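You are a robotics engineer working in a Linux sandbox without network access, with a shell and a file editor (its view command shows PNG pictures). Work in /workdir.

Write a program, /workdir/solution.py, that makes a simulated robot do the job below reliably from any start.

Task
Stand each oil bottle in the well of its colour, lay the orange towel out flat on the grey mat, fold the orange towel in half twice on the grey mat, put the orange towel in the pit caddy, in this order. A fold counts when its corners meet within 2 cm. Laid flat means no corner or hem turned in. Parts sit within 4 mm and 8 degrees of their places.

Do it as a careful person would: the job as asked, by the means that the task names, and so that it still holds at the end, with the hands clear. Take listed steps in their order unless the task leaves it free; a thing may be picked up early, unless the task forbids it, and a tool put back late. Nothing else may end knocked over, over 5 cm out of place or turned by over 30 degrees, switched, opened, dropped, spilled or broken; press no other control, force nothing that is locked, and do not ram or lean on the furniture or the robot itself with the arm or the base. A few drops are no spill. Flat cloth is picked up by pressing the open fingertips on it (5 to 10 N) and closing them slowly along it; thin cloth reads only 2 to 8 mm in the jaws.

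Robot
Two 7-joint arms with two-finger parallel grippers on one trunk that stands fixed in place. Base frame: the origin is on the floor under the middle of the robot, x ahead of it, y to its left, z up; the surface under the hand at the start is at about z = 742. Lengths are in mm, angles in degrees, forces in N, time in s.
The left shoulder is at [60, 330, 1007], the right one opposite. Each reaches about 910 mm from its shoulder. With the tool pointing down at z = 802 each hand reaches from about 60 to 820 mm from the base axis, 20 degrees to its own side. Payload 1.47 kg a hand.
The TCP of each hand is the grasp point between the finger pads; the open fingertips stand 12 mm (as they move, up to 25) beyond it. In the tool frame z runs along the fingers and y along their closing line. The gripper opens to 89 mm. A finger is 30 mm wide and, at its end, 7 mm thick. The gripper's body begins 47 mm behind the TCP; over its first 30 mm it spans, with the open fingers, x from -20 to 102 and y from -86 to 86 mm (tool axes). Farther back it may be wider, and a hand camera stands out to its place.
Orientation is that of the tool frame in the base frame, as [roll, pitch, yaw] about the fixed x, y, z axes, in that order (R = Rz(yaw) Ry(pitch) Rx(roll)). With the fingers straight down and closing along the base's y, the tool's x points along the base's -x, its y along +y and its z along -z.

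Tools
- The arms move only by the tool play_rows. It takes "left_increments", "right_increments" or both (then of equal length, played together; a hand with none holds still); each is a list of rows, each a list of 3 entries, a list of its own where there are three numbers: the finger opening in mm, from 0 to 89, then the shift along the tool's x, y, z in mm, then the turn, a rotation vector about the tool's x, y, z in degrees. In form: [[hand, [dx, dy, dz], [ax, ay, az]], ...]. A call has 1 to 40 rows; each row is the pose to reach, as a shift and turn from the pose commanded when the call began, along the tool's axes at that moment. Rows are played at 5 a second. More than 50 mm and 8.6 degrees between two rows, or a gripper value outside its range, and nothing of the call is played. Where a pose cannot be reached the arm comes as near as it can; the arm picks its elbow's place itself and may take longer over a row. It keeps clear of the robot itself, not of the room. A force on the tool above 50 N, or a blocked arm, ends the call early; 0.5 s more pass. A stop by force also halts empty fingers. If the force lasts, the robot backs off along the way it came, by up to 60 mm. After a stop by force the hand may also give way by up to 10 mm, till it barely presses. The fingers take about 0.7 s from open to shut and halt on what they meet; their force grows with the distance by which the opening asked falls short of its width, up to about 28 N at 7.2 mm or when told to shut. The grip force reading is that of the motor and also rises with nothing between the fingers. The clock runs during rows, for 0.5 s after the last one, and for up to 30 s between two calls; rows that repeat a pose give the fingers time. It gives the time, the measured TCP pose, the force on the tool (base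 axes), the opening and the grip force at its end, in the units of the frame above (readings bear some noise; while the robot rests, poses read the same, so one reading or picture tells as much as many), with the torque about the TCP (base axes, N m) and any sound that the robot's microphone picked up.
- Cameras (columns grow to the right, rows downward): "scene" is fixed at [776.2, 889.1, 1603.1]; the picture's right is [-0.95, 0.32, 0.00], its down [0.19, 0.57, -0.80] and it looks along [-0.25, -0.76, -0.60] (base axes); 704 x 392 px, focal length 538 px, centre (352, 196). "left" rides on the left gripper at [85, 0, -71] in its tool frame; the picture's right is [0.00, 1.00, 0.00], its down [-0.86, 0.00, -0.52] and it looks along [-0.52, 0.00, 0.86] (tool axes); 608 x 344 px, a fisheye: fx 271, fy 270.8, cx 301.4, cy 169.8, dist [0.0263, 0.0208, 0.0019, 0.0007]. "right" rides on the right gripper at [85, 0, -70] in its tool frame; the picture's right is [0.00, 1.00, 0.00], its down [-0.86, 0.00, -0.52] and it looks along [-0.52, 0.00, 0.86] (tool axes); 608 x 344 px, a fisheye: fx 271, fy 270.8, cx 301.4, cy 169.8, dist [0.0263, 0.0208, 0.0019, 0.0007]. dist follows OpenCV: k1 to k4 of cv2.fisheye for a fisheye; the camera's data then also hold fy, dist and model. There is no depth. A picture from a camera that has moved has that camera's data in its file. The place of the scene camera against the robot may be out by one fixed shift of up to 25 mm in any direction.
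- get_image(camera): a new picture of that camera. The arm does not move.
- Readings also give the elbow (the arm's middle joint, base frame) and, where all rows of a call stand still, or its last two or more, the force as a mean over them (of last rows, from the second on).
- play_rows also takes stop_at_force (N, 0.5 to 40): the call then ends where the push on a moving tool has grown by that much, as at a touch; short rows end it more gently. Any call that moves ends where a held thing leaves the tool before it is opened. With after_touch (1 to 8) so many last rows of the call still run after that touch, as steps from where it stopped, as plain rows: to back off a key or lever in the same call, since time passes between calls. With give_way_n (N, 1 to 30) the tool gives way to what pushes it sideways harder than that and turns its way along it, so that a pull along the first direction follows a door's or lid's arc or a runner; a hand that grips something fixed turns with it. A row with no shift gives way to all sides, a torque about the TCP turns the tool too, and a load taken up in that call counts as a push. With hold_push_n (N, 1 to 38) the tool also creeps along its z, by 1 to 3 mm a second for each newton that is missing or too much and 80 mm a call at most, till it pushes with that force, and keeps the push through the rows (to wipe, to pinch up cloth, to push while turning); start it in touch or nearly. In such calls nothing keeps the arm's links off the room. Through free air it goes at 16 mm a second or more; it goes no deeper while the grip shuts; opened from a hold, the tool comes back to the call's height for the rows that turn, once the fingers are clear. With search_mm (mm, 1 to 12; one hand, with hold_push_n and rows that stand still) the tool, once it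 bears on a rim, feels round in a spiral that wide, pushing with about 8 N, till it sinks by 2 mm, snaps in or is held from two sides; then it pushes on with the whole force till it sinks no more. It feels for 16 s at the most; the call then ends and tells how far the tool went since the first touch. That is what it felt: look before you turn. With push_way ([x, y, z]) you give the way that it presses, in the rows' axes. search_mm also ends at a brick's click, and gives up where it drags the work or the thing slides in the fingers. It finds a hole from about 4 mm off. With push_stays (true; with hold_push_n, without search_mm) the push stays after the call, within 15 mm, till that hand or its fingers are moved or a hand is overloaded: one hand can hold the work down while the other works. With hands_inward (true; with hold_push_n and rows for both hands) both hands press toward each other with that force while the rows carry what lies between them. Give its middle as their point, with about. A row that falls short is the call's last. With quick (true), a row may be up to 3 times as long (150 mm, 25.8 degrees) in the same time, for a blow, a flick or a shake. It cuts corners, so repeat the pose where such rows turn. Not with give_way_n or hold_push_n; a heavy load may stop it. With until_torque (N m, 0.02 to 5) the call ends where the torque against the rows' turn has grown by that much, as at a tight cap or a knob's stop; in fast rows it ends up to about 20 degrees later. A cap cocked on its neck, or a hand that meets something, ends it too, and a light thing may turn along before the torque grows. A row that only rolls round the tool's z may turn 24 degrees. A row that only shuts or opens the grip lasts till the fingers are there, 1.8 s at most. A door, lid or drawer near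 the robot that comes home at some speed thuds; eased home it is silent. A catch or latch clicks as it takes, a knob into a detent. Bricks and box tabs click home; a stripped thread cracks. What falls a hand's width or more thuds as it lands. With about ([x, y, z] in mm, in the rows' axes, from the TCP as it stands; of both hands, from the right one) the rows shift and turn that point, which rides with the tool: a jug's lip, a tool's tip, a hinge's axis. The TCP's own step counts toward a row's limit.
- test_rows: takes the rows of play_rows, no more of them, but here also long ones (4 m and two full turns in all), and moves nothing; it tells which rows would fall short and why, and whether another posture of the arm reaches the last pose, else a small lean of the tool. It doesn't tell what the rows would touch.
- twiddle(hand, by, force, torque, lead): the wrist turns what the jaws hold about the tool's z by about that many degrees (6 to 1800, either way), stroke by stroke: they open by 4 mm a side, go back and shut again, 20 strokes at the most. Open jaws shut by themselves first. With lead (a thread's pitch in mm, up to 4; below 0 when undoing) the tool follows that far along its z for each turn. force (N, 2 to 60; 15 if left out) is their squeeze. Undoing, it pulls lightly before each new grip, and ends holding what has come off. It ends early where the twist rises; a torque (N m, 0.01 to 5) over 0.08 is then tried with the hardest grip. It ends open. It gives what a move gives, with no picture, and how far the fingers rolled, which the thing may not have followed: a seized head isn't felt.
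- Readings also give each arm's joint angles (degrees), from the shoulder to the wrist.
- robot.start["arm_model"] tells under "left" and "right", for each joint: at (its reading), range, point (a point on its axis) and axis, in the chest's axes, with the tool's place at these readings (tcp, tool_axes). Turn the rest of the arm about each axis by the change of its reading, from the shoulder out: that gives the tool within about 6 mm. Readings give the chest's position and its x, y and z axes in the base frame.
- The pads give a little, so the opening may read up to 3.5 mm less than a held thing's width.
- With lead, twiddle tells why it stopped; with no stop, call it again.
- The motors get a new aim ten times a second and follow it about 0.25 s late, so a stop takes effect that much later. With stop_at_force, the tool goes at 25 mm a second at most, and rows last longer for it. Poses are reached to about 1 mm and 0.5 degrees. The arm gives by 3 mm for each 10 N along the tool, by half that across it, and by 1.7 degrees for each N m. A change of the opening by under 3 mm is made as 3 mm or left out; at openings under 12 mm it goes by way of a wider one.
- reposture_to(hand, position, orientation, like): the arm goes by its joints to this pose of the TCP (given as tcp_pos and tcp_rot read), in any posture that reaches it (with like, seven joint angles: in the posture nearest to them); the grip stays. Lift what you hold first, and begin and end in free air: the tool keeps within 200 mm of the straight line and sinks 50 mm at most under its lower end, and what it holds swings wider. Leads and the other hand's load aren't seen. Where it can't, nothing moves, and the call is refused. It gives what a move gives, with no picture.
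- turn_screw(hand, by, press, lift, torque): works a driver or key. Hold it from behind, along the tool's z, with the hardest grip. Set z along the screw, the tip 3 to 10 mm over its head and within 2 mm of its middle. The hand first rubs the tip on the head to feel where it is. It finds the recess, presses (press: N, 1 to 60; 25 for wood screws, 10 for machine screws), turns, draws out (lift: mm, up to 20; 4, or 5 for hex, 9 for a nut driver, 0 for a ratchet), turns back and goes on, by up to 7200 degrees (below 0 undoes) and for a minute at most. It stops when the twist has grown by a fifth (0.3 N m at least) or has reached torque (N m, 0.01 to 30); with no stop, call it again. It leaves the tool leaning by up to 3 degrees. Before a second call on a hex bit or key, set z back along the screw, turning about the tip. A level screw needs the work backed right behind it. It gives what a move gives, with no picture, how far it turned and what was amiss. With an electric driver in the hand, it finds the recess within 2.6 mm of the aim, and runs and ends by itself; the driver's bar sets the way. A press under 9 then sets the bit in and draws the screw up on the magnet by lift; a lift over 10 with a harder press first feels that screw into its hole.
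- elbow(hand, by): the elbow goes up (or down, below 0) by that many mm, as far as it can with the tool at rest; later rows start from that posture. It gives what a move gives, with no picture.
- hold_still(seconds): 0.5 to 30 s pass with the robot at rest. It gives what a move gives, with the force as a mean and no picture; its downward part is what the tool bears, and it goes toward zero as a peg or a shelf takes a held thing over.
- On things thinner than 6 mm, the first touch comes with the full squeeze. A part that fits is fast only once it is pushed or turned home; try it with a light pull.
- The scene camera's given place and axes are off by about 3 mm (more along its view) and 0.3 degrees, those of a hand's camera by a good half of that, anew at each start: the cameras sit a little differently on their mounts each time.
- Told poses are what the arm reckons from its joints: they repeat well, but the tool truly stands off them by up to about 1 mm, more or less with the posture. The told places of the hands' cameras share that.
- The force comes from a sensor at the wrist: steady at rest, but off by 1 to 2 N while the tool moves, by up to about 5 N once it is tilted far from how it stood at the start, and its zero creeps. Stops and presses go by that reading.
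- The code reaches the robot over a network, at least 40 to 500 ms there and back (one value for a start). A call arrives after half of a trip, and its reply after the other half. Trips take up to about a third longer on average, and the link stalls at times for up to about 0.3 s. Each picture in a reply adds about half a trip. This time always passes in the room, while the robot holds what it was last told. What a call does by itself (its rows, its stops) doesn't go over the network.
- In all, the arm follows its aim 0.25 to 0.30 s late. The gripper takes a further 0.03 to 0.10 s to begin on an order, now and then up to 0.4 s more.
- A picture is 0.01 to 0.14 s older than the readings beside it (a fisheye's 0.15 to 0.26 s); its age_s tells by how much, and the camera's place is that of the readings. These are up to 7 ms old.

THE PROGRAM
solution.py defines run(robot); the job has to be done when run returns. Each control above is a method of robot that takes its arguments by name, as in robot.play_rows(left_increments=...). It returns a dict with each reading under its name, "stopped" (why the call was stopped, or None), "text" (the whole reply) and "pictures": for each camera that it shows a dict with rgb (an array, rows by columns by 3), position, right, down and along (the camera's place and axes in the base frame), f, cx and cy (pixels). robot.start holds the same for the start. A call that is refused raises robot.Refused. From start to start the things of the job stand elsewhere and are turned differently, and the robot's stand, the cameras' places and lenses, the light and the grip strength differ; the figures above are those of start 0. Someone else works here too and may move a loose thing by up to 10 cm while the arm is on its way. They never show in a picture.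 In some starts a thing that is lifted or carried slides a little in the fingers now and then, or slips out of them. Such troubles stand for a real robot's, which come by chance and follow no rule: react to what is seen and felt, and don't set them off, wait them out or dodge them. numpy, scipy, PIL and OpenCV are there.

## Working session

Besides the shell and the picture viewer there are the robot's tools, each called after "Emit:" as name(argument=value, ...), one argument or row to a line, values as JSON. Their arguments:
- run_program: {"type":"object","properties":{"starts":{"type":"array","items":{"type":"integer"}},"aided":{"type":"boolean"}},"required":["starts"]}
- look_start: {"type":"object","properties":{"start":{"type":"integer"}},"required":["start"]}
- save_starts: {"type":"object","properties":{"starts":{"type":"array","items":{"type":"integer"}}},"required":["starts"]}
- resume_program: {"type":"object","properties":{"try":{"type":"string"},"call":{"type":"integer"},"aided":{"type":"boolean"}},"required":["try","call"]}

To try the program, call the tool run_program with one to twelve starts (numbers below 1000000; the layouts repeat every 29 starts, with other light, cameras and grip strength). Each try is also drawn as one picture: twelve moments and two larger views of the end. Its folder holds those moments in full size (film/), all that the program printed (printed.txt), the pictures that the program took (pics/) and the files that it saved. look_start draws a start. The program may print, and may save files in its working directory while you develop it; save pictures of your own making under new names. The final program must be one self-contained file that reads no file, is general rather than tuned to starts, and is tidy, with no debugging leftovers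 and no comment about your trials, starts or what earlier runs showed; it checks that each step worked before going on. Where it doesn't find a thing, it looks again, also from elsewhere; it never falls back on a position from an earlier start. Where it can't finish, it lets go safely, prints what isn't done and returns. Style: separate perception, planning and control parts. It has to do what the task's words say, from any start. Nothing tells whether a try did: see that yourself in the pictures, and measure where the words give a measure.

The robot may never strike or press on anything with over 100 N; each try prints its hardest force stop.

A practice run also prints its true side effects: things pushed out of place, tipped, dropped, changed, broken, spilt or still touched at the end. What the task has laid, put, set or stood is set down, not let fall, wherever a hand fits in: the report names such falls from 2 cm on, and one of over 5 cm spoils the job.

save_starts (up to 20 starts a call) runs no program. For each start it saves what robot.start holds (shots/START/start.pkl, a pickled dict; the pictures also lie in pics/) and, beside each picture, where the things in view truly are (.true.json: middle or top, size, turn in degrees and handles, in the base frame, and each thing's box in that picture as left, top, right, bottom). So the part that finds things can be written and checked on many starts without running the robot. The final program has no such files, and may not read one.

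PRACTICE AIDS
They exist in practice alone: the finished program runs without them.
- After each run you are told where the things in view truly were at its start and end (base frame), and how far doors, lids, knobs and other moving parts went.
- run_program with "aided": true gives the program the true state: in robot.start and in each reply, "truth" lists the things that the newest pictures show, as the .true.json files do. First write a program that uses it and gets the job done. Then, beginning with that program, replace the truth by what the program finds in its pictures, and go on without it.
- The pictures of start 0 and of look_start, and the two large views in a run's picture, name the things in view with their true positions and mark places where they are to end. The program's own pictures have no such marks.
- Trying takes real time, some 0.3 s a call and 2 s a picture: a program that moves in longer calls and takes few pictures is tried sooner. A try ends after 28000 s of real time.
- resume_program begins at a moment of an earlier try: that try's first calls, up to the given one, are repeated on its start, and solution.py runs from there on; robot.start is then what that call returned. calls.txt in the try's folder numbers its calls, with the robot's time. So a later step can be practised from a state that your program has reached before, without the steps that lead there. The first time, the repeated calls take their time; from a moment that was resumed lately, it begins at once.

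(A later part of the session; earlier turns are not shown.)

```bash
cd /workdir; wc -l src/*.py dev/hook.py dev/e43.py; cat src/a_base.py src/d_ctl.py
```

```text
  126 src/a_base.py
  254 src/b_see.py
  177 src/b_see2.py
  122 src/c_plan.py
  280 src/c_plan2.py
   84 src/c_plan3.py
  107 src/d_ctl.py
  178 src/e_bottles.py
  210 src/e_towel.py
   41 dev/hook.py
   26 dev/e43.py
 1605 total
"""Stands the oil bottles in their wells, spreads and folds the towel, and puts it in the caddy.

The file has five parts: geometry, perception, planning, control and the steps of the job.
Lengths are in mm, angles in degrees, forces in N; places are in the robot's base frame.
"""
from collections import namedtuple
from contextlib import suppress
from itertools import combinations, permutations, product

import cv2
import numpy as np
from scipy.spatial.transform import Rotation

# The robot
HANDS = ("left", "right")
SHOULDER = {"left": np.array([60.0, 330.0, 1007.0]), "right": np.array([60.0, -330.0, 1007.0])}
WRIST_TO_TCP = 247.0
WRIST_OFFSET = 76.0
FULL_STRETCH = 640.0            # shoulder to wrist, with the elbow not quite straight
EASY_STRETCH = 625.0
ELBOW_ROOM = 300.0              # a wrist nearer to its shoulder drives the elbow back
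CAMERA_IN_TOOL = np.array([85.0, 0.0, -71.0])
CLEAR_VIEW = 21.0               # from the tool's z to the middle of what the fingers leave free
TIP = 25.0                      # how far the nearly shut fingertips stand beyond the TCP
OPEN = 89.0

# The things
TABLE = 742.0
HUES = {"red": 4.0, "yellow": 54.0, "green": 135.0, "blue": 218.0, "purple": 279.0}
RIM = 776.5                     # height of the rings on the wells
WELL_PITCH = 35.5
WELLS_TO_TRAY = 135.0           # from the row of wells to the middle of the tray
CADDY_SIZE = (274.0, 184.0)
WELLS_TO_MIDDLE = 115.0
FLOOR = 744.5                   # floor of the tray and of the wells
BOTTLE_RADIUS = 13.0
BOTTLE_HEIGHT = 95.0
CAP_HEIGHT = 78.0               # middle of the cap over the bottle's foot
GRIP_HEIGHT = 66.0              # TCP over the foot of a held bottle
FOOT_HIDDEN = 1.3               # the foot's rounded edge looks this much farther off than it is
MAT_SIZE = np.array([494.0, 474.0])
TOWEL_LENGTH, TOWEL_WIDTH = 372.0, 257.0
CARRY = 1135.0                  # height of fingertips that carry the hanging towel
FRONT = 45.0                    # how far behind the mat's front edge the towel is laid
WIDE_HOLD = 285.0               # hands farther apart than this don't hold a short hem
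TRAIL_SLANT = 30.0
TRAIL_SKEW = 25.0


# ======================================================================================
# Geometry
# ======================================================================================

Pose = namedtuple("Pose", "pos yaw lean grip")
Pose.__doc__ = """A pose of a hand: the tool points down with its camera toward the heading
`yaw`; then the fingers swing out along the level vector `lean`, by its length in degrees."""


def pose_at(xy, z, yaw, grip, lean=(0.0, 0.0)):
    return Pose(np.array([xy[0], xy[1], z], float), float(yaw), np.array(lean, float), float(grip))


def norm(v):
    return float(np.linalg.norm(v))


def unit(v):
    return np.asarray(v, float) / max(norm(v), 1e-9)


def wrap(angle):
    return (angle + 180.0) % 360.0 - 180.0


def heading(v):
    return float(np.degrees(np.arctan2(v[1], v[0])))


def way(angle):
    return np.array([np.cos(np.radians(angle)), np.sin(np.radians(angle))])


def left_of(v):
    return np.array([-v[1], v[0]])


def swing(lean):
    return Rotation.from_rotvec([lean[1], -lean[0], 0.0], degrees=True)


def rotation(pose):
    return swing(pose.lean) * Rotation.from_euler("xyz", [180.0, 0.0, pose.yaw], degrees=True)


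def pose_from(position, turn, grip):
    axis = turn.apply([0.0, 0.0, 1.0])
    lean = unit(axis[:2]) * np.degrees(np.arctan2(norm(axis[:2]), -axis[2]))
    yaw = heading((swing(lean).inv() * turn).apply([1.0, 0.0, 0.0]))
    return Pose(np.array(position, float), yaw, lean, grip)


def fingertip(pose):
    return pose.pos + rotation(pose).apply([0.0, 0.0, TIP])


def by_fingertip(pose):
    """The pose that has its fingertips where the given one has its TCP."""
    return pose._replace(pos=2 * pose.pos - fingertip(pose))


def shifted(pose, xy=(0.0, 0.0), z=0.0):
    return pose._replace(pos=pose.pos + [xy[0], xy[1], z])


def project(picture, points):
    """Pixels (column, row) at which a hand camera shows points of the base frame."""
    d = np.asarray(points, float) - picture["position"]
    x, y, z = d @ picture["right"], d @ picture["down"], d @ picture["along"]
    r = np.maximum(np.hypot(x, y), 1e-9)
    angle = np.arctan2(r, z)
    k, a2 = picture["dist"], angle * angle
    scale = angle * (1 + a2 * (k[0] + a2 * (k[1] + a2 * (k[2] + a2 * k[3])))) / r
    return np.stack([picture["cx"] + picture["f"] * x * scale,
                     picture["cy"] + picture["fy"] * y * scale], -1)


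# ======================================================================================
# Control
# ======================================================================================

class Arms:
    """Plays poses on the robot and keeps its latest readings."""

    def __init__(self, robot):
        self.robot = robot
        self.reading = robot.start
        self.grip = {hand: 0.0 if robot.start[hand + "_grasp_force"] > 10 else self.width(hand)
                     for hand in HANDS}

    def turn(self, hand):
        return Rotation.from_euler("xyz", self.reading[hand + "_tcp_rot"], degrees=True)

    def pose(self, hand):
        return pose_from(self.reading[hand + "_tcp_pos"], self.turn(hand), self.grip[hand])

    def width(self, hand):
        return float(self.reading[hand + "_gripper_width"])

    def force(self, hand):
        return np.array(self.reading[hand + "_force"], float)

    def play(self, rows, **options):
        """One call: `rows` holds, for each row, the poses by hand. True if it ran to its end."""
        for hand in rows[0]:
            back, start = self.turn(hand).inv(), self.pose(hand).pos
            options[hand + "_increments"] = [
                [float(np.clip(row[hand].grip, 0.0, OPEN)),
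                 back.apply(row[hand].pos - start).tolist(),
                 (back * rotation(row[hand])).as_rotvec(degrees=True).tolist()] for row in rows]
        self.reading = self.robot.play_rows(**options)
        self.grip.update({hand: pose.grip for hand, pose in rows[-1].items()})
        return not self.reading["stopped"]

    def move(self, goals, step=45.0, least=1, rest=0, **options):
        """Takes hands through poses, in step with each other. True if nothing stopped them.

        `goals` gives a pose or a list of poses by hand, `step` the longest row, `least` the
        fewest rows from one pose to the next, and `rest` the rows of standing still at the end.
        """
        goals = {hand: [goal] if isinstance(goal, Pose) else list(goal)
                 for hand, goal in goals.items()}
        legs = [{hand: poses[min(i, len(poses) - 1)] for hand, poses in goals.items()}
                for i in range(max(map(len, goals.values())))]
        for _ in range(8):
            start, rows, leg_of_row = {hand: self.pose(hand) for hand in goals}, [], []
            for number, leg in enumerate(legs):
                count = max(least, *(rows_needed(h, start[h], leg[h], step) for h in leg))
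                rows += [{h: blend(h, start[h], leg[h], k / count) for h in leg}
                         for k in range(1, count + 1)]
                leg_of_row += [number] * count
                start = leg
            if len(rows) <= 40:
                return self.play((rows + rows[-1:] * rest)[:40], **options)
            if not self.play(rows[:40], **options):
                break
            legs = legs[leg_of_row[40]:]
        return False

    def travel(self, goals, rest=0):
        """Takes hands to poses through free air, each keeping out of the other's way."""
        legs = plan_travel({hand: self.pose(hand) for hand in HANDS}, goals)
        return all([self.move(leg, rest=rest if leg is legs[-1] else 0) for leg in legs])

    def shift(self, hands, xy=(0.0, 0.0), z=0.0, **options):
        return self.move({hand: shifted(self.pose(hand), xy, z) for hand in hands}, **options)

    def set_grip(self, hands, grip, least=1, **options):
        return self.move({hand: self.pose(hand)._replace(grip=grip) for hand in hands},
                         least=least, **options)

    def wait(self, seconds):
        self.reading = self.robot.hold_still(seconds=seconds)

    def unwind(self, hand, pose):
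        """Goes to a pose by the joints, ending with the elbow up and the wrist unwound."""
        side = -1.0 if hand == "left" else 1.0
        like = [side * bearing(hand, pose.pos), 10, 0, 100, 0, 80, -side * roll(hand, pose)]
        try:
            self.reading = self.robot.reposture_to(
                hand=hand, position=pose.pos.tolist(), like=like,
                orientation=rotation(pose).as_euler("xyz", degrees=True).tolist())
        except self.robot.Refused:
            self.move({hand: pose})

    def straighten(self, hand):
        """Unwinds a resting arm whose upper joints have turned over."""
        if abs(self.reading[hand + "_joint angles"][2]) > 90.0:
            self.unwind(hand, rest_pose(hand))

    def picture(self, hand):
        picture = dict(self.robot.get_image(camera=hand)["pictures"][hand])
        for key in ("position", "right", "down", "along"):
            picture[key] = np.array(picture[key], float)
        picture["rgb"] = np.ascontiguousarray(picture["rgb"], np.uint8)
        picture["covered"] = gripper_mask(picture, self.pose(hand)._replace(grip=self.width(hand)))
        return picture

    def look(self, hand, pose):
        """Goes to a pose, lets the picture catch up, and takes it."""
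        self.travel({hand: pose}, rest=2)
        return self.picture(hand)
```

```bash
cd /workdir; cat src/c_plan.py src/c_plan2.py
```

```text
# ======================================================================================
# Planning
# ======================================================================================

def bearing(hand, xy):
    """Heading from a hand's shoulder to a place."""
    return heading(np.asarray(xy)[:2] - SHOULDER[hand][:2])


def roll(hand, pose):
    """About the angle of the wrist's last joint; 0 with the camera away from the shoulder."""
    return wrap(pose.yaw - bearing(hand, pose.pos))


def wrist_of(hand, pose):
    """The way from the shoulder to the wrist, and the tool's z."""
    axis = rotation(pose).apply([0.0, 0.0, 1.0])
    return pose.pos - WRIST_TO_TCP * axis - SHOULDER[hand], axis


def stretch(hand, pose):
    """How far the arm has to reach for a pose."""
    wrist, axis = wrist_of(hand, pose)
    return float(np.hypot(wrist @ axis, norm(np.cross(wrist, axis)) - WRIST_OFFSET))


def strain(hand, pose):
    """By how much the wrist is too far from the shoulder or too near to it."""
    return max(stretch(hand, pose) - EASY_STRETCH, ELBOW_ROOM - norm(wrist_of(hand, pose)[0][:2]), 0.0)


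def easiest(hand, poses):
    """The first of some poses that doesn't strain the arm, or else the one that does so least."""
    strained = []
    for pose in poses:
        if not strain(hand, pose):
            return pose
        strained.append(pose)
    return min(strained, key=lambda pose: strain(hand, pose))


def within_reach(hand, pose):
    """Brings the fingertips to a pose's place, swung out or in just as far as the arm needs."""
    outward = way(bearing(hand, pose.pos))
    return easiest(hand, (by_fingertip(pose._replace(lean=pose.lean + extra * outward))
                          for extra in sorted(range(-36, 61, 3), key=abs)))


def drawn_in(hand, pose, limit=FULL_STRETCH):
    """The pose, moved toward the shoulder just as far as the arm needs."""
    inward = -way(bearing(hand, pose.pos))
    while stretch(hand, pose) > limit:
        pose = shifted(pose, 3.0 * inward)
    return pose


def view_pose(hand, xy, height, yaw=None):
    """Puts the hand's camera over a place on the table, or as nearly over it as it gets."""
    outward = bearing(hand, xy)
    yaw = outward if yaw is None else yaw

    def tilted(extra):
        pose = pose_at(xy, TABLE, yaw, OPEN, CLEAR_VIEW * way(yaw) + extra * way(outward))
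        ray = rotation(pose).apply([*way(CLEAR_VIEW) @ [[0.0, 0.0, 1.0], [-1.0, 0.0, 0.0]]])
        return pose._replace(pos=pose.pos + ray * height / ray[2] - rotation(pose).apply(CAMERA_IN_TOOL))

    return drawn_in(hand, easiest(hand, map(tilted, sorted(range(-20, 50, 2), key=abs))), EASY_STRETCH)


def rest_pose(hand):
    return pose_at((520.0, 400.0) if hand == "left" else (400.0, -450.0), 1080.0, 0.0, OPEN)


def blend(hand, a, b, share):
    """The pose part of the way from a to b; the wrist never rolls through its far side."""
    turn = roll(hand, b) - roll(hand, a) + wrap(bearing(hand, b.pos) - bearing(hand, a.pos))
    return Pose(a.pos + (b.pos - a.pos) * share, a.yaw + turn * share,
                a.lean + (b.lean - a.lean) * share, a.grip + (b.grip - a.grip) * share)


def rows_needed(hand, a, b, step):
    turn = blend(hand, a, b, 1.0).yaw - a.yaw
    slant = np.radians(max(norm(a.lean), norm(b.lean)))
    angle = np.hypot(turn, norm(b.lean - a.lean)) * (1 + 0.35 * slant)
    return int(np.ceil(max(norm(b.pos - a.pos) / step, angle / 7.8, 1.0)))


# ------------------------------------------------------------------------------ bottles

BottleGrasp = namedtuple("BottleGrasp", "hand pitch pick_yaw place_yaw")
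OVER_BOTTLES = BOTTLE_HEIGHT + 8.0      # lift that takes a held bottle over the others


def bottle_pose(grasp, xy, yaw, lift, grip):
    """The pose that holds an upright bottle `lift` above the caddy's floor."""
    z = FLOOR + GRIP_HEIGHT + lift + 0.1 * grasp.pitch
    return pose_at(xy, z, yaw, grip, grasp.pitch * way(yaw))


def plan_bottle(caddy, bottle, colour, hands=HANDS):
    """The most upright way to carry a bottle to its well.

    At the well the fingers have to close across the row, to pass the bottles beside it.
    """
    well, best = caddy.well(colour), None
    for hand in hands:
        for pitch in range(0, 46, 5):
            for skew in (0, -10, 10, -20, 20):
                for turn in (0.0, 180.0):
                    yaw = heading(caddy.row) + turn + skew
                    wrist = abs(wrap(yaw - bearing(hand, well)))
                    grasp = BottleGrasp(hand, pitch, bearing(hand, bottle) if pitch else yaw, yaw)
                    need = max(stretch(hand, bottle_pose(grasp, xy, y, OVER_BOTTLES, 0))
                               for xy, y in ((bottle, grasp.pick_yaw), (well, yaw)))
                    cost = (pitch + 0.7 * abs(skew) + 0.05 * wrist + 0.5 * max(wrist - 110, 0)
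                            + 0.2 * max(need - EASY_STRETCH, 0) + 5 * max(need - FULL_STRETCH, 0)
                            + (12 if hand == "right" else 0))
                    if best is None or cost < best[0]:
                        best = cost, grasp
    return best[1]




# ---------------------------------------------------------------------------- clearances

Room = namedtuple("Room", "caddy mat")


def balls(hand, pose):
    """Centres and radii of balls that cover a hand, its wrist and its forearm."""
    finger = pose.grip / 2 + 2.0
    shape = np.array([[0, -finger, 5, 16], [0, finger, 5, 16], [0, -finger - 6, -28, 20],
                      [0, finger + 6, -28, 20], [0, -62, -66, 25], [0, 62, -66, 25],
                      [0, 0, -72, 32], [45, 0, -72, 27], [82, 0, -72, 26], [0, 0, -135, 50],
                      [0, 0, -190, 50], [0, 0, -WRIST_TO_TCP, 60]], float)
    centres = pose.pos + rotation(pose).apply(shape[:, :3])
    back = [*-way(bearing(hand, centres[-1])), 0.35]
    forearm = centres[-1] + np.outer([76, 150, 225, 300], back)
    return np.vstack([centres, forearm]), np.append(shape[:, 3], [62.0] * 4)


def gap_between(poses):
    """The clearance between the two arms."""
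    (a, a_radii), (b, b_radii) = (balls(hand, poses[hand]) for hand in HANDS)
    return float((np.linalg.norm(a[:, None] - b, axis=2) - a_radii[:, None] - b_radii).min())


def gap_to_room(caddy, hand, pose):
    """The clearance from an arm to the caddy and its bottles, and from all but the fingers to the table."""
    centres, radii = balls(hand, pose)
    offsets = (centres[:, :2] - caddy.middle) @ np.transpose([caddy.inward, caddy.row])
    to_walls = np.abs(offsets - [WELLS_TO_MIDDLE, 0.0]) - np.array(CADDY_SIZE) / 2
    to_bottles = np.abs(offsets) - [BOTTLE_RADIUS, 2 * WELL_PITCH + BOTTLE_RADIUS]
    gaps = [np.linalg.norm(np.column_stack([level, centres[:, 2] - top]).clip(0), axis=1) - radii
            for level, top in ((to_walls, RIM + 4.0), (to_bottles, FLOOR + BOTTLE_HEIGHT))]
    return float(min(np.min(gaps), (centres[:, 2] - radii)[4:].min() - TABLE))


def least_gap(start, legs):
    """The least clearance between the arms on their way through poses."""
    poses, gaps = dict(start), []
    for leg in legs:
        gaps += [gap_between({h: blend(h, poses[h], leg.get(h, poses[h]), share) for h in HANDS})
                 for share in np.linspace(0.125, 1.0, 8)]
        poses.update(leg)
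    return min(gaps)


def plan_travel(now, goals):
    """Legs that take the hands to their goals through free air without meeting each other."""
    ends = {**now, **goals}
    singly = [[{hand: goals[hand]} for hand in order if hand in goals] for order in (HANDS, HANDS[::-1])]
    aside = [[{a: rest_pose(a)}, {b: ends[b]}] + ([{a: goals[a]}] if a in goals else [])
             for a, b in (HANDS, HANDS[::-1]) if b in goals]
    apart = [[{hand: rest_pose(hand) for hand in HANDS}, goals]]
    options = [[goals]] + singly + aside + apart
    wanted = min(40.0, gap_between(now) - 1.0, gap_between(ends) - 1.0 if len(goals) == 2 else 40.0)
    return max(options, key=lambda legs: min(least_gap(now, legs), wanted))


def awkwardness(room, hand, pose):
    """The cost of a pose; over 10 where the arm can't take it or would come near something.

    The farther the robot stands from the table, the less room its elbows have behind it.
    """
    too_near = max(225.0, -room.mat.depth(np.zeros(2)) - 60.0) - norm(wrist_of(hand, pose)[0][:2])
    return (norm(pose.lean) / 25.0 + (abs(roll(hand, pose)) / 150.0) ** 4
            + max(abs(roll(hand, pose)) - 145.0, 0.0) + max(too_near, 0.0) + max(too_near / 60.0 + 1.0, 0.0)
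            + max(stretch(hand, pose) - FULL_STRETCH, 0.0)
            + 2.0 * max(12.0 - gap_to_room(room.caddy, hand, pose), 0.0))


# --------------------------------------------------------------------- spreading the towel

Pinch = namedtuple("Pinch", "pose slide")
Pinch.__doc__ = "The open hand on the cloth, and the way that it slides while it shuts."


Hold = namedtuple("Hold", "places span stale")
Hold.__doc__ = "Where the hands let go, how far apart, and for how many rounds the towel has opened no more."


class Pair(namedtuple("Pair", "yaws span out slant")):
    """Two hands whose fingertips hold the towel `span` apart, across the heading `out`.

    `yaws` gives the yaw of each against that heading; they lean toward each other by `slant`.
    """

    def at(self, middle, z):
        left = left_of(way(self.out))
        return {hand: within_reach(hand, pose_at(middle + side * self.span / 2 * left, z,
                                                 self.out + self.yaws[hand], 0.0, -side * self.slant * left))
                for hand, side in zip(HANDS, (1.0, -1.0))}


def pair_of(poses, slant=0.0):
    across = (fingertip(poses["left"]) - fingertip(poses["right"]))[:2]
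    out = heading(across) - 90.0
    return Pair({hand: wrap(pose.yaw - out) for hand, pose in poses.items()}, norm(across), out, slant)


def middle_of(poses):
    return np.mean([fingertip(pose)[:2] for pose in poses.values()], axis=0)


def pinch_at(hand, xy, yaw, opening, slide=(0.0, 0.0), pitch=0.0):
    """A pinch with both fingertips on the table: for reach, it may only tip about its closing line."""
    outward = np.sign(way(yaw) @ way(bearing(hand, xy)))
    for extra in range(0, 31, 2):
        tilt = np.clip(pitch + outward * extra, -30.0, 30.0)
        pose = by_fingertip(pose_at(xy + np.clip(0.6 * tilt, -7.0, 7.0) * way(yaw), TABLE, yaw,
                                    opening, tilt * way(yaw)))
        if stretch(hand, pose) < EASY_STRETCH:
            break
    return Pinch(pose, np.array(slide, float))


def approach(pinches):
    """The poses from which the hands come down on the cloth."""
    return {hand: drawn_in(hand, shifted(pinch.pose, z=150.0)) for hand, pinch in pinches.items()}


def clear_side(room, length):
    """How far to the left of the mat's middle a length of the towel can lie, clear of the caddy."""
    wells = np.array([room.caddy.well(colour) for colour in room.caddy.order])
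    for side in range(70, -91, -5):
        hem = np.linspace(*(room.mat.place(FRONT + depth, side + TOWEL_WIDTH / 2) for depth in (0.0, length)), 20)
        if (min(room.caddy.distance(xy) for xy in hem) > 30.0
                and np.linalg.norm(hem[:11, None] - wells, axis=2).min() > 90.0):
            break
    return float(side)


def plan_lift(mat, poses, slant):
    """Legs that lift the towel with both hands and bring it over the front of the mat."""
    middle, front = middle_of(poses), mat.place(110.0, 0.0)
    raised = {hand: drawn_in(hand, shifted(pose, z=170.0)._replace(grip=0.0)) for hand, pose in poses.items()}
    square = pair_of(poses, slant)._replace(out=heading(mat.out))
    return [raised, square.at((middle + front) / 2, CARRY), square.at(front, CARRY)]


def can_lift(mat, pinches, slant):
    """Whether both hands can pinch, lift and lay without meeting or winding a wrist round."""
    poses = {hand: pinch.pose for hand, pinch in pinches.items()}
    if gap_between(poses) < 18.0:
        return False
    legs = [poses] + plan_lift(mat, poses, slant)
    legs.append(pair_of(legs[-1], slant).at(mat.place(300.0, -40.0), TABLE + 30.0))
    rolls = np.array([[roll(hand, leg[hand]) for hand in HANDS] for leg in legs])
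    return (np.abs(rolls).max() < 148.0 and np.abs(np.diff(rolls, axis=0)).max() < 150.0
            and least_gap(approach(pinches), legs) > 18.0)


def straddles(room, hand, tip, inset):
    """Ways in which a hand can take a tip of the towel between its fingers, with their costs."""
    xy, opening = tip.xy + inset * tip.inward, 38.0 + inset
    for _ in range(12):
        if room.mat.depth(xy) - abs(left_of(tip.inward) @ room.mat.out) * opening / 2 < -12.0:
            xy, opening = xy + 3.0 * tip.inward, min(opening + 5.0, 86.0)
    moved = norm(xy - tip.xy) - inset
    options = [(abs(skew) / 50.0, pinch_at(hand, xy, heading(tip.inward) + turn + skew, opening, pitch=pitch))
               for turn, skew, pitch in product((0.0, 180.0), (0.0, 30.0, -30.0), (0.0, 20.0, -20.0))]
    return [(cost + moved / 20.0 + awkwardness(room, hand, pinch.pose), pinch) for cost, pinch in options]


def hem_pinches(room, hand, tip, along):
    """Ways in which a hand can gather a square corner along one of its hems, with their costs."""
    inward = left_of(along) * np.sign(left_of(along) @ tip.inward)
    xy = tip.xy + 11.0 * inward + 19.0 * along
    if not (85.0 < tip.angle < 118.0 and 0.5 < along @ tip.inward < 0.87 and room.mat.depth(tip.xy) > -12.0):
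        return []
    options = [pinch_at(hand, xy, heading(inward) + turn, 42.0, 16.0 * along, pitch)
               for turn, pitch in product((0.0, 180.0), (0.0, 13.0, -13.0, 24.0, -24.0))]
    return [(awkwardness(room, hand, pinch.pose), pinch) for pinch in options]


def doubt(tip):
    """True corners are mostly sharp, and the stripe runs far from them."""
    return max(tip.angle - 108.0, 0.0) / 8.0 + 2.0 * np.clip((60.0 - tip.to_stripe) / 30.0, 0.0, 1.0)


def promise(edge):
    """What holding an edge by its ends is worth: a short hem most, then any straight edge."""
    straight = np.clip((0.25 - edge.bulge / edge.length) / 0.15, 0.0, 1.0)
    worth = (1.5 * straight * (edge.length < 395.0) - max(220.0 - edge.length, 0.0) / 30.0
             + min(edge.length, 300.0) / 200.0)
    if edge.stripe_off is not None and edge.length < 290.0:
        worth += 3.0 * (np.clip((80.0 - abs(edge.stripe_off)) / 35.0, 0.0, 1.0) * (0.5 + 0.5 * straight)
                        * np.clip((50.0 - edge.stripe_slant) / 20.0, 0.0, 1.0))
    return worth


def repetition(last, left, right):
    """The cost of taking the towel once more in the way that has just led nowhere."""
    if last is None:
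        return 0.0
    again = sum(np.linalg.norm(last.places - tip.xy, axis=1).min() < 75.0 for tip in (left, right))
    return 5.0 * (last.span > WIDE_HOLD and norm(left.xy - right.xy) > WIDE_HOLD) + 2.5 * last.stale * (again == 2)


def plan_tips(room, cloth, inset, last):
    """Pinches for both hands on the two most promising tips that they can take together."""
    tips, plans = cloth.tips(), []
    known = {(hand, tip.index): straddles(room, hand, tip, inset) for hand in HANDS for tip in tips}
    for left, right in permutations(tips, 2):
        across = left.xy - right.xy
        if norm(across) < 125.0 or unit(across) @ room.mat.left < -0.35:
            continue
        options = [[(cost + 0.8, pinch) for cost, pinch in known[hand, tip.index]]
                   + hem_pinches(room, hand, tip, along)
                   for hand, tip, along in (("left", left, -unit(across)), ("right", right, unit(across)))]
        base = doubt(left) + doubt(right) - promise(cloth.edge(left, right)) + repetition(last, left, right)
        base += 0.7 * (left_of(across) @ (left.inward + right.inward) > 0.0)
        plans += [(base + 0.4 * (cost + more), {"left": a, "right": b})
                  for (cost, a), (more, b) in product(*options) if max(cost, more) < 6.0]
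    for cost, plan in sorted(plans, key=lambda entry: entry[0])[:3000]:
        if can_lift(room.mat, plan, TRAIL_SLANT):
            dbg('tips',[(r1(t.xy),round(t.angle)) for t in tips],round(cost,1))
            return plan
    return None


def plan_tip(room, cloth, inset):
    """A pinch for one hand on the likeliest corner."""
    options = [(doubt(tip) + cost + (hand == "left"), {hand: pinch}) for tip in cloth.tips() for hand in HANDS
               for cost, pinch in straddles(room, hand, tip, inset)]
    options += [(6.0 + awkwardness(room, hand, pinch.pose), {hand: pinch}) for hand in HANDS
                for pinch in (pinch_at(hand, cloth.middle, yaw, 60.0) for yaw in range(0, 360, 45))]
    return min(options, key=lambda entry: entry[0])[1]


def plan_hem(room, cloth):
    """Pinches on the corners of a short hem that lies flat and faces the robot."""
    for left, right in permutations(cloth.tips(), 2):
        edge, across = cloth.edge(left, right), unit(left.xy - right.xy)
        if (edge.stripe_off is None or not 222.0 < edge.length < 270.0 or edge.bulge > 12.0
                or abs(edge.stripe_off) > 28.0 or edge.stripe_slant > 8.0 or across @ room.mat.left < 0.2
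                or left_of(across) @ left.inward > 0.0):
            continue
        options = hem_pinches(room, "left", left, -across), hem_pinches(room, "right", right, across)
        plans = [(cost + more, {"left": a, "right": b}) for (cost, a), (more, b) in product(*options)]
        for cost, plan in sorted(plans, key=lambda entry: entry[0]):
            if cost < 4.0 and can_lift(room.mat, plan, 0.0):
                return plan
    return None


def plan_trail(room, pair):
    """Legs that draw the hanging towel away from the robot, so that its free end trails.

    A wide hold is laid askew, which turns one of the short hems toward the robot.
    """
    mat, low, options = room.mat, TABLE + 25.0, []
    hang = min(TOWEL_LENGTH * TOWEL_WIDTH / (pair.span + 45.0), TOWEL_LENGTH) - 15.0
    skew = TRAIL_SKEW if pair.span > WIDE_HOLD else 0.0
    for less, depth, side in product((0.0, 30.0, 60.0), (310.0, 285.0, 260.0), range(30, -101, -15)):
        laying = pair._replace(span=min(pair.span, 370.0) - less * (skew > 0.0), out=heading(mat.out) + skew)
        poses = laying.at(mat.place(depth, side), low)
        left, right = (fingertip(poses[hand])[:2] for hand in HANDS)
        faults = [-215.0 - mat.side(right), 55.0 - room.caddy.distance(left), norm(poses["left"].lean) - 42.0,
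                  18.0 - gap_between(poses)]
        faults += [10.0 - gap_to_room(room.caddy, hand, pose._replace(grip=60.0)) for hand, pose in poses.items()]
        options.append((max(0.0, *faults), len(options), laying, depth, side))
        if not options[-1][0]:
            break
    fault, _, laying, depth, side = min(options)
    first, touch = 15.0 + laying.span / 2 * np.sin(np.radians(skew)), TABLE + hang
    travel = depth - first
    half = max(touch - 0.4 * travel, low + 0.45 * (touch - low))
    stops = [(first - 25.0, CARRY), (first - 25.0, min(touch + 45.0, CARRY)), (first, touch + 10.0), (first + 0.55 * travel, half),
             (depth, max(half - 0.55 * travel, low + 10.0)), (depth, low + fault)]
    return [laying.at(mat.place(depth, side), z) for depth, z in stops]


def plan_draw(mat, hand, pose):
    """Legs in which one hand lifts the towel and draws it out along the front of the mat."""
    toward, middle = (-1.0, 10.0) if hand == "right" else (1.0, 50.0)
    stops = [(pose.pos[:2], max(pose.pos[2], TABLE + 200.0)), (mat.place(80.0, middle - 170.0 * toward), CARRY + 20.0),
             (mat.place(100.0, middle + 160.0 * toward), TABLE + 95.0), (mat.place(100.0, middle + 170.0 * toward), TABLE + 25.0)]
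    wrist = np.clip(roll(hand, pose), -120.0, 120.0)
    return [{hand: within_reach(hand, pose_at(xy, z, bearing(hand, xy) + wrist, 0.0))} for xy, z in stops]
```

```bash
cd /workdir; cat src/c_plan3.py src/e_towel.py
```

```text
# ----------------------------------------------------------------------- folding the towel

def lies_ready(room, cloth):
    """Whether the flat towel lies lengthwise on the mat, where the hands can fold it."""
    box = cloth.box(room.mat.out)
    return (box.depth > box.width and box.out @ room.mat.out > 0.97 and room.mat.margin(cloth.outline) > 3.0
            and plan_halving(room, cloth) is not None)


def plan_halving(room, cloth):
    """Pinches that raise a ridge across the middle of the flat towel.

    The ridge runs a little askew. That shifts the upper layer to the right, which
    makes up for part of what the outer layer will lose in the bend of the second fold.
    """
    box = cloth.box(room.mat.out)
    corners = cloth.corners(box)
    across = unit(3.0 * unit(corners[3] - corners[2]) + left_of(box.out))
    across = way(heading(across) + SKEW)
    middle = corners.mean(0) + BIAS * box.out
    options = []
    for hand, side in zip(HANDS, (1.0, -1.0)):
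        xy = middle + side * (cloth.reach(middle, side * across) - 22.0) * across
        pinches = (pinch_at(hand, xy, heading(across) + turn, 44.0) for turn in (0.0, 180.0))
        options.append([(awkwardness(room, hand, pinch.pose), pinch) for pinch in pinches])
    plans = [(cost + more, {"left": a, "right": b}) for (cost, a), (more, b) in product(*options)
             if max(cost, more) < 6.0 and gap_between({"left": a.pose, "right": b.pose}) > 18.0]
    return min(plans, key=lambda entry: entry[0])[1] if plans else None


def plan_doubling(room, poses):
    """Legs that lift the ridge till both halves hang, and legs that lay them down together."""
    pair, side = pair_of(poses), clear_side(room, TOWEL_LENGTH / 2 + 55.0)
    square = pair._replace(out=heading(room.mat.out))
    stops = ((200.0, 198.0), (160.0, 153.0), (100.0, 98.0), (20.0, 25.0), (0.0, 8.0))
    legs = [square.at(room.mat.place(FRONT + 15.0 + depth, side), TABLE + z) for depth, z in stops]
    return [pair.at(middle_of(poses), TABLE + 208.0), legs[0]], legs[1:]


def plan_turnover(room, cloth):
    """The right hand's pinch on the left edge, its arc to the right edge, and the packet's middle."""
    box = cloth.box(room.mat.out)
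    near_left, near_right = cloth.corners(box)[:2]
    over, opening = unit(near_right - near_left), OPENING
    middle = box.place(box.depth / 2 - ALONG, 0.0)
    start, end = (middle + side * cloth.reach(middle, side * over) * over for side in (-1.0, 1.0))
    yaw = heading(left_of(over))
    pinch = pinch_at("right", start + (GAP + opening / 2) * over, yaw, opening, (opening / 2 - 4.0) * over)
    radius, legs = norm(end - start) / 2 - GAP - opening, []
    for share in (0.2, 0.35, 0.5, 0.65, 0.8, 0.92, 1.0):
        xy = (start + end) / 2 - over * (radius * np.cos(np.pi * share) + SHORT * share)
        z = TABLE + 3.0 + 27.0 * share + 0.78 * radius * np.sin(np.pi * share)
        lean = -50.0 * np.clip((share - 0.35) / 0.55, 0.0, 1.0) * over
        legs.append({"right": by_fingertip(pose_at(xy, z, yaw, 0.0, lean + pinch.pose.lean))})
    return pinch, legs, box.place(0.0, -box.width / 4)


# ----------------------------------------------------------------------- stowing the towel

def plan_lowering(caddy, hand, yaw):
    """Legs that lay the hanging packet along the tray, with the hand ending away from the bottles."""
    stops = ((-65.0, 300.0, 0.0), (-68.0, 190.0, 0.0), (-70.0, 150.0, 5.0), (-32.0, 101.0, 15.0),
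             (3.0, 59.0, 25.0), (33.0, 27.0, 25.0))
    return [{hand: within_reach(hand, pose_at(caddy.tray + along * caddy.inward, TABLE + z, yaw, 0.0,
                                              -lean * caddy.inward))} for along, z, lean in stops]


def plan_stow(room, cloth):
    """A pinch on the packet's creased end, legs that lift it, and how the hand is turned against it."""
    box, options = cloth.box(room.mat.out), []
    xy = box.place(38.0 - box.depth / 2, 0.0)
    for hand, turn in product(HANDS, (90.0, -90.0)):
        pinch = pinch_at(hand, xy, heading(box.out) + turn, 64.0)
        lift = [{hand: within_reach(hand, pose_at(xy + ahead * box.out, TABLE + z, pinch.pose.yaw, 0.0))}
                for ahead, z in ((20.0, 75.0), (70.0, 135.0), (90.0, 195.0), (90.0, 300.0))]
        legs = plan_lowering(room.caddy, hand, heading(-room.caddy.inward) + turn)
        cost = (awkwardness(room, hand, pinch.pose) + max(strain(hand, leg[hand]) for leg in lift + legs)
                + max(max(abs(roll(hand, leg[hand])) for leg in lift + legs) - 140.0, 0.0)
                + norm(legs[-1][hand].lean + 25.0 * room.caddy.inward) / 15.0)
        options.append((cost, hand, pinch, lift, turn))
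    dbg('stow',[(round(o[0],1),o[1],o[4]) for o in options])
    return min(options, key=lambda entry: entry[0])[1:]
class Slipped(Exception):
    """The towel has left a hand."""


class Towel:
    """Spreads the towel on the mat, folds it twice and puts it in the caddy."""

    def __init__(self, arms, caddy):
        self.arms, self.caddy = arms, caddy
        self.mat = None
        self.cloth = None

    @property
    def room(self):
        return Room(self.caddy, self.mat)

    def find_mat(self):
        self.arms.move({"left": rest_pose("left")})
        for xy in ((560.0, -230.0), (560.0, -80.0), (480.0, -380.0)):
            self.mat = find_mat(self.arms.look("right", view_pose("right", xy, 470.0, 0.0)), xy)
            if self.mat:
                return
        raise GiveUp("the mat was not found")

    def view(self, xy, height, turn=0.0):
        hand, other = HANDS if self.mat.side(xy) > 170.0 else HANDS[::-1]
        yaw = heading(self.mat.out) + (turn if hand == "right" else -turn)
        pose = view_pose(hand, xy + (0.0 if turn else 0.09 * height) * way(yaw), height, yaw)
        self.arms.travel({hand: pose, other: rest_pose(other)}, rest=2)
        cloth = find_towel(self.arms.picture(hand), xy)
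        self.arms.straighten(other)
        return cloth

    def look(self, xy, height=480.0):
        """Finds the whole towel: near xy if it is there, else on the mat or beside it."""
        places = [xy] + [self.mat.place(*p) for p in ((200.0, 0.0), (100.0, 400.0), (150.0, 250.0))]
        for xy in places:
            cloth = self.view(xy, height)
            for more, turn in ((40.0, 0.0), (60.0, 90.0)):
                if cloth and not cloth.whole:
                    cloth = self.view(cloth.middle, height + more, turn)
            if cloth and cloth.whole:
                self.cloth = cloth
                return cloth
            height = 480.0
        raise GiveUp("the towel was not found")

    def held(self, hand):
        return self.arms.grip[hand] == 0.0 and self.arms.width(hand) > 1.5

    def pinch(self, pinches, force=7.0):
        """Presses the open fingertips on the cloth and shuts them. True if all hands hold it."""
        arms = self.arms
        poses = {hand: pinch.pose for hand, pinch in pinches.items()}
        arms.travel({**{hand: rest_pose(hand) for hand in HANDS}, **approach(pinches)})
        arms.move({hand: shifted(pose, z=60.0) for hand, pose in poses.items()})
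        for hand, pose in poses.items():
            arms.move({hand: shifted(pose, z=-12.0)}, step=5.0, stop_at_force=2.5)
        arms.move({hand: arms.pose(hand) for hand in poses}, least=5, hold_push_n=force)
        shut = {hand: shifted(arms.pose(hand), pinch.slide)._replace(grip=0.0)
                for hand, pinch in pinches.items()}
        for _ in range(4):
            if arms.move(shut, least=9, hold_push_n=force):
                break
            arms.grip.update({hand: arms.width(hand) for hand in shut})
        if all(self.held(hand) and arms.width(hand) < 30.0 for hand in pinches):
            return True
        self.let_go(list(pinches))
        return False

    def carry(self, legs, step=20.0):
        """Moves the towel leg by leg, and makes sure after each that it is still held."""
        for leg in legs:
            for _ in range(3):
                arrived = self.arms.move(leg, step=step)
                if not all(self.held(hand) for hand in leg):
                    raise Slipped
                if arrived:
                    break

    def let_go(self, hands, opening=56.0):
        self.arms.set_grip(hands, opening, least=3)
        self.arms.move({hand: drawn_in(hand, shifted(self.arms.pose(hand), z=150.0)) for hand in hands}, step=25.0)

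    def poses(self):
        return {hand: self.arms.pose(hand) for hand in HANDS}

    def hang(self, slant):
        """Lifts the towel to the mat's front and draws it taut; returns the pair of hands."""
        self.carry(plan_lift(self.mat, self.poses(), slant), step=30.0)
        pair, front = pair_of(self.poses(), slant), middle_of(self.poses())
        if pair.span < 395.0:
            self.arms.move(pair._replace(span=400.0).at(front, CARRY), step=3.0, stop_at_force=2.0)
        if not all(map(self.held, HANDS)):
            raise Slipped
        return pair._replace(span=max(pair_of(self.poses()).span - 6.0, pair.span), out=heading(self.mat.out))

    def trail(self, pair):
        """Lays the hanging towel away from the robot, so that its free end comes to lie near."""
        legs = plan_trail(self.room, pair)
        self.carry(legs)
        self.let_go(HANDS)
        return (middle_of(legs[0]) + 2 * middle_of(legs[-1])) / 3

    def draw(self):
        """Lays down whatever one hand still holds, drawn out long."""
        holding = sorted(filter(self.held, HANDS), key=self.arms.width)[:1]
        free = [hand for hand in HANDS if hand not in holding]
        self.arms.set_grip(free, 56.0, least=3)
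        self.arms.move({hand: drawn_in(hand, shifted(self.arms.pose(hand), z=60.0)) for hand in free})
        self.arms.travel({hand: rest_pose(hand) for hand in free})
        for hand in holding:
            with suppress(Slipped):
                self.carry(plan_draw(self.mat, hand, self.arms.pose(hand)), step=25.0)
            self.let_go([hand])
        return self.mat.place(110.0, 20.0)

    def lay(self, pair):
        """Lays the towel that hangs by a short hem toward the robot."""
        side = clear_side(self.room, TOWEL_LENGTH)
        stops = ((385.0, CARRY), (385.0, 1112.0), (303.0, 1019.0), (105.0, 835.0), (15.0, 761.0), (-10.0, 747.0))
        legs = [pair.at(self.mat.place(FRONT + depth, side), z) for depth, z in stops]
        self.carry(legs[:1], step=30.0)
        self.arms.wait(1.0)
        self.carry(legs[1:])
        self.smooth_out(pair, legs[-1])
        return self.mat.place(230.0, side)

    def smooth_out(self, pair, poses):
        """Opens the hands on the hem that they have laid, each toward its own corner."""
        wider = pair._replace(span=pair.span + 36.0).at(middle_of(poses), fingertip(poses["left"])[2])
        self.arms.move({hand: pose._replace(grip=44.0) for hand, pose in wider.items()}, least=6)
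        self.let_go(HANDS, 44.0)

    def spread(self, xy):
        inset, last, best, stale = 18.0, None, 0.0, 0
        for turn in range(ROUNDS):
            cloth = self.look(xy)
            print(f'[{DBG.n}] {cloth.spread:.2f}', end=' ')
            if cloth.is_flat() and lies_ready(self.room, cloth):
                print('FLAT'); return True
            best, stale = (cloth.spread, 0) if cloth.spread > best + 0.05 else (best, stale + 1)
            hem = plan_hem(self.room, cloth)
            pinches = hem or stale < 5 and plan_tips(self.room, cloth, inset, last and last._replace(stale=stale))
            if not pinches:
                pinches, best = plan_tip(self.room, cloth, inset), 0.0
            oc = np.array(true('orange towel')['own_corners'])[:, :2]
            for h, p in pinches.items():
                d = np.linalg.norm(oc - p.pose.pos[:2], axis=1); print(d.argmin() if d.min() < 50 else 'x', end='h' if norm(p.slide) else '')
            dbg('PINCH', {h: (r1(p.pose.pos), round(p.pose.yaw), r1(p.pose.lean)) for h, p in pinches.items()})
            if not self.pinch(pinches):
                print(' missed;', end=' ')
                xy, inset = cloth.middle, min(inset + 8.0, 42.0)
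                continue
            inset = 18.0; print('(%.0f,%.0f)' % tuple(self.arms.width(h) for h in HANDS), end='')
            try:
                pair = self.hang(0.0 if hem else TRAIL_SLANT) if len(pinches) == 2 else None
                print('H' if hem else '', pair and round(pair.span), end='; ')
                if pair is None or pair.span < 140.0:
                    xy = self.draw()
                elif hem and pair.span < 240.0:
                    xy = self.lay(pair)
                else:
                    xy = self.trail(pair)
                last = pair and Hold(np.array([fingertip(pose)[:2] for pose in self.poses().values()]), pair.span, 0)
            except Slipped:
                print('SLIP', end='; ')
                xy, last = self.draw(), None
        print(f'{self.look(xy).spread:.2f}', self.cloth.is_flat())

    def fold_across(self):
        """Lifts the towel by the middles of its long hems and lays it down doubled."""
        pinches = plan_halving(self.room, self.cloth)
        if not self.pinch(pinches):
            raise Slipped
        print('(%.0f,%.0f)' % tuple(self.arms.width(h) for h in HANDS), end='')
        up, down = plan_doubling(self.room, self.poses())
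        self.carry(up)
        self.arms.wait(1.0)
        self.carry(down, step=15.0)
        self.let_go(HANDS, 30.0)
        return middle_of(down[-1]) + TOWEL_LENGTH / 4 * self.mat.out

    def fold_along(self):
        """Turns the left edge of the doubled towel over onto the right one."""
        pinch, legs, middle = plan_turnover(self.room, self.cloth)
        if not self.pinch({"right": pinch}, FORCE):
            raise Slipped
        print('(%.0f)' % self.arms.width('right'), end='')
        self.carry(legs, step=15.0)
        self.arms.set_grip(["right"], 44.0, least=3)
        self.arms.shift(["right"], -40.0 * self.mat.left, 45.0, step=15.0)
        self.arms.shift(["right"], z=100.0)
        return middle

    def stow(self):
        """Takes the packet by its creased end and lays it in the tray."""
        hand, pinch, lift, turn = plan_stow(self.room, self.cloth)
        if not self.pinch({hand: pinch}, 10.0):
            raise Slipped
        print('(%s %.0f)' % (hand[0], self.arms.width(hand)), end='')
        self.carry(lift, step=15.0)
        legs = plan_lowering(self.caddy, hand, heading(-self.caddy.inward) + turn)
        print('lean %.0f' % (legs[-1][hand].lean @ self.caddy.inward), end=' ')
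        self.carry(legs[:1], step=25.0)
        self.arms.wait(1.0)
        self.arms.picture(hand)
        self.carry(legs[1:], step=12.0)
        self.arms.set_grip([hand], 60.0, least=5)
        self.arms.move({hand: drawn_in(hand, shifted(self.arms.pose(hand), 15.0 * self.caddy.inward, 130.0))}, step=15.0)
```

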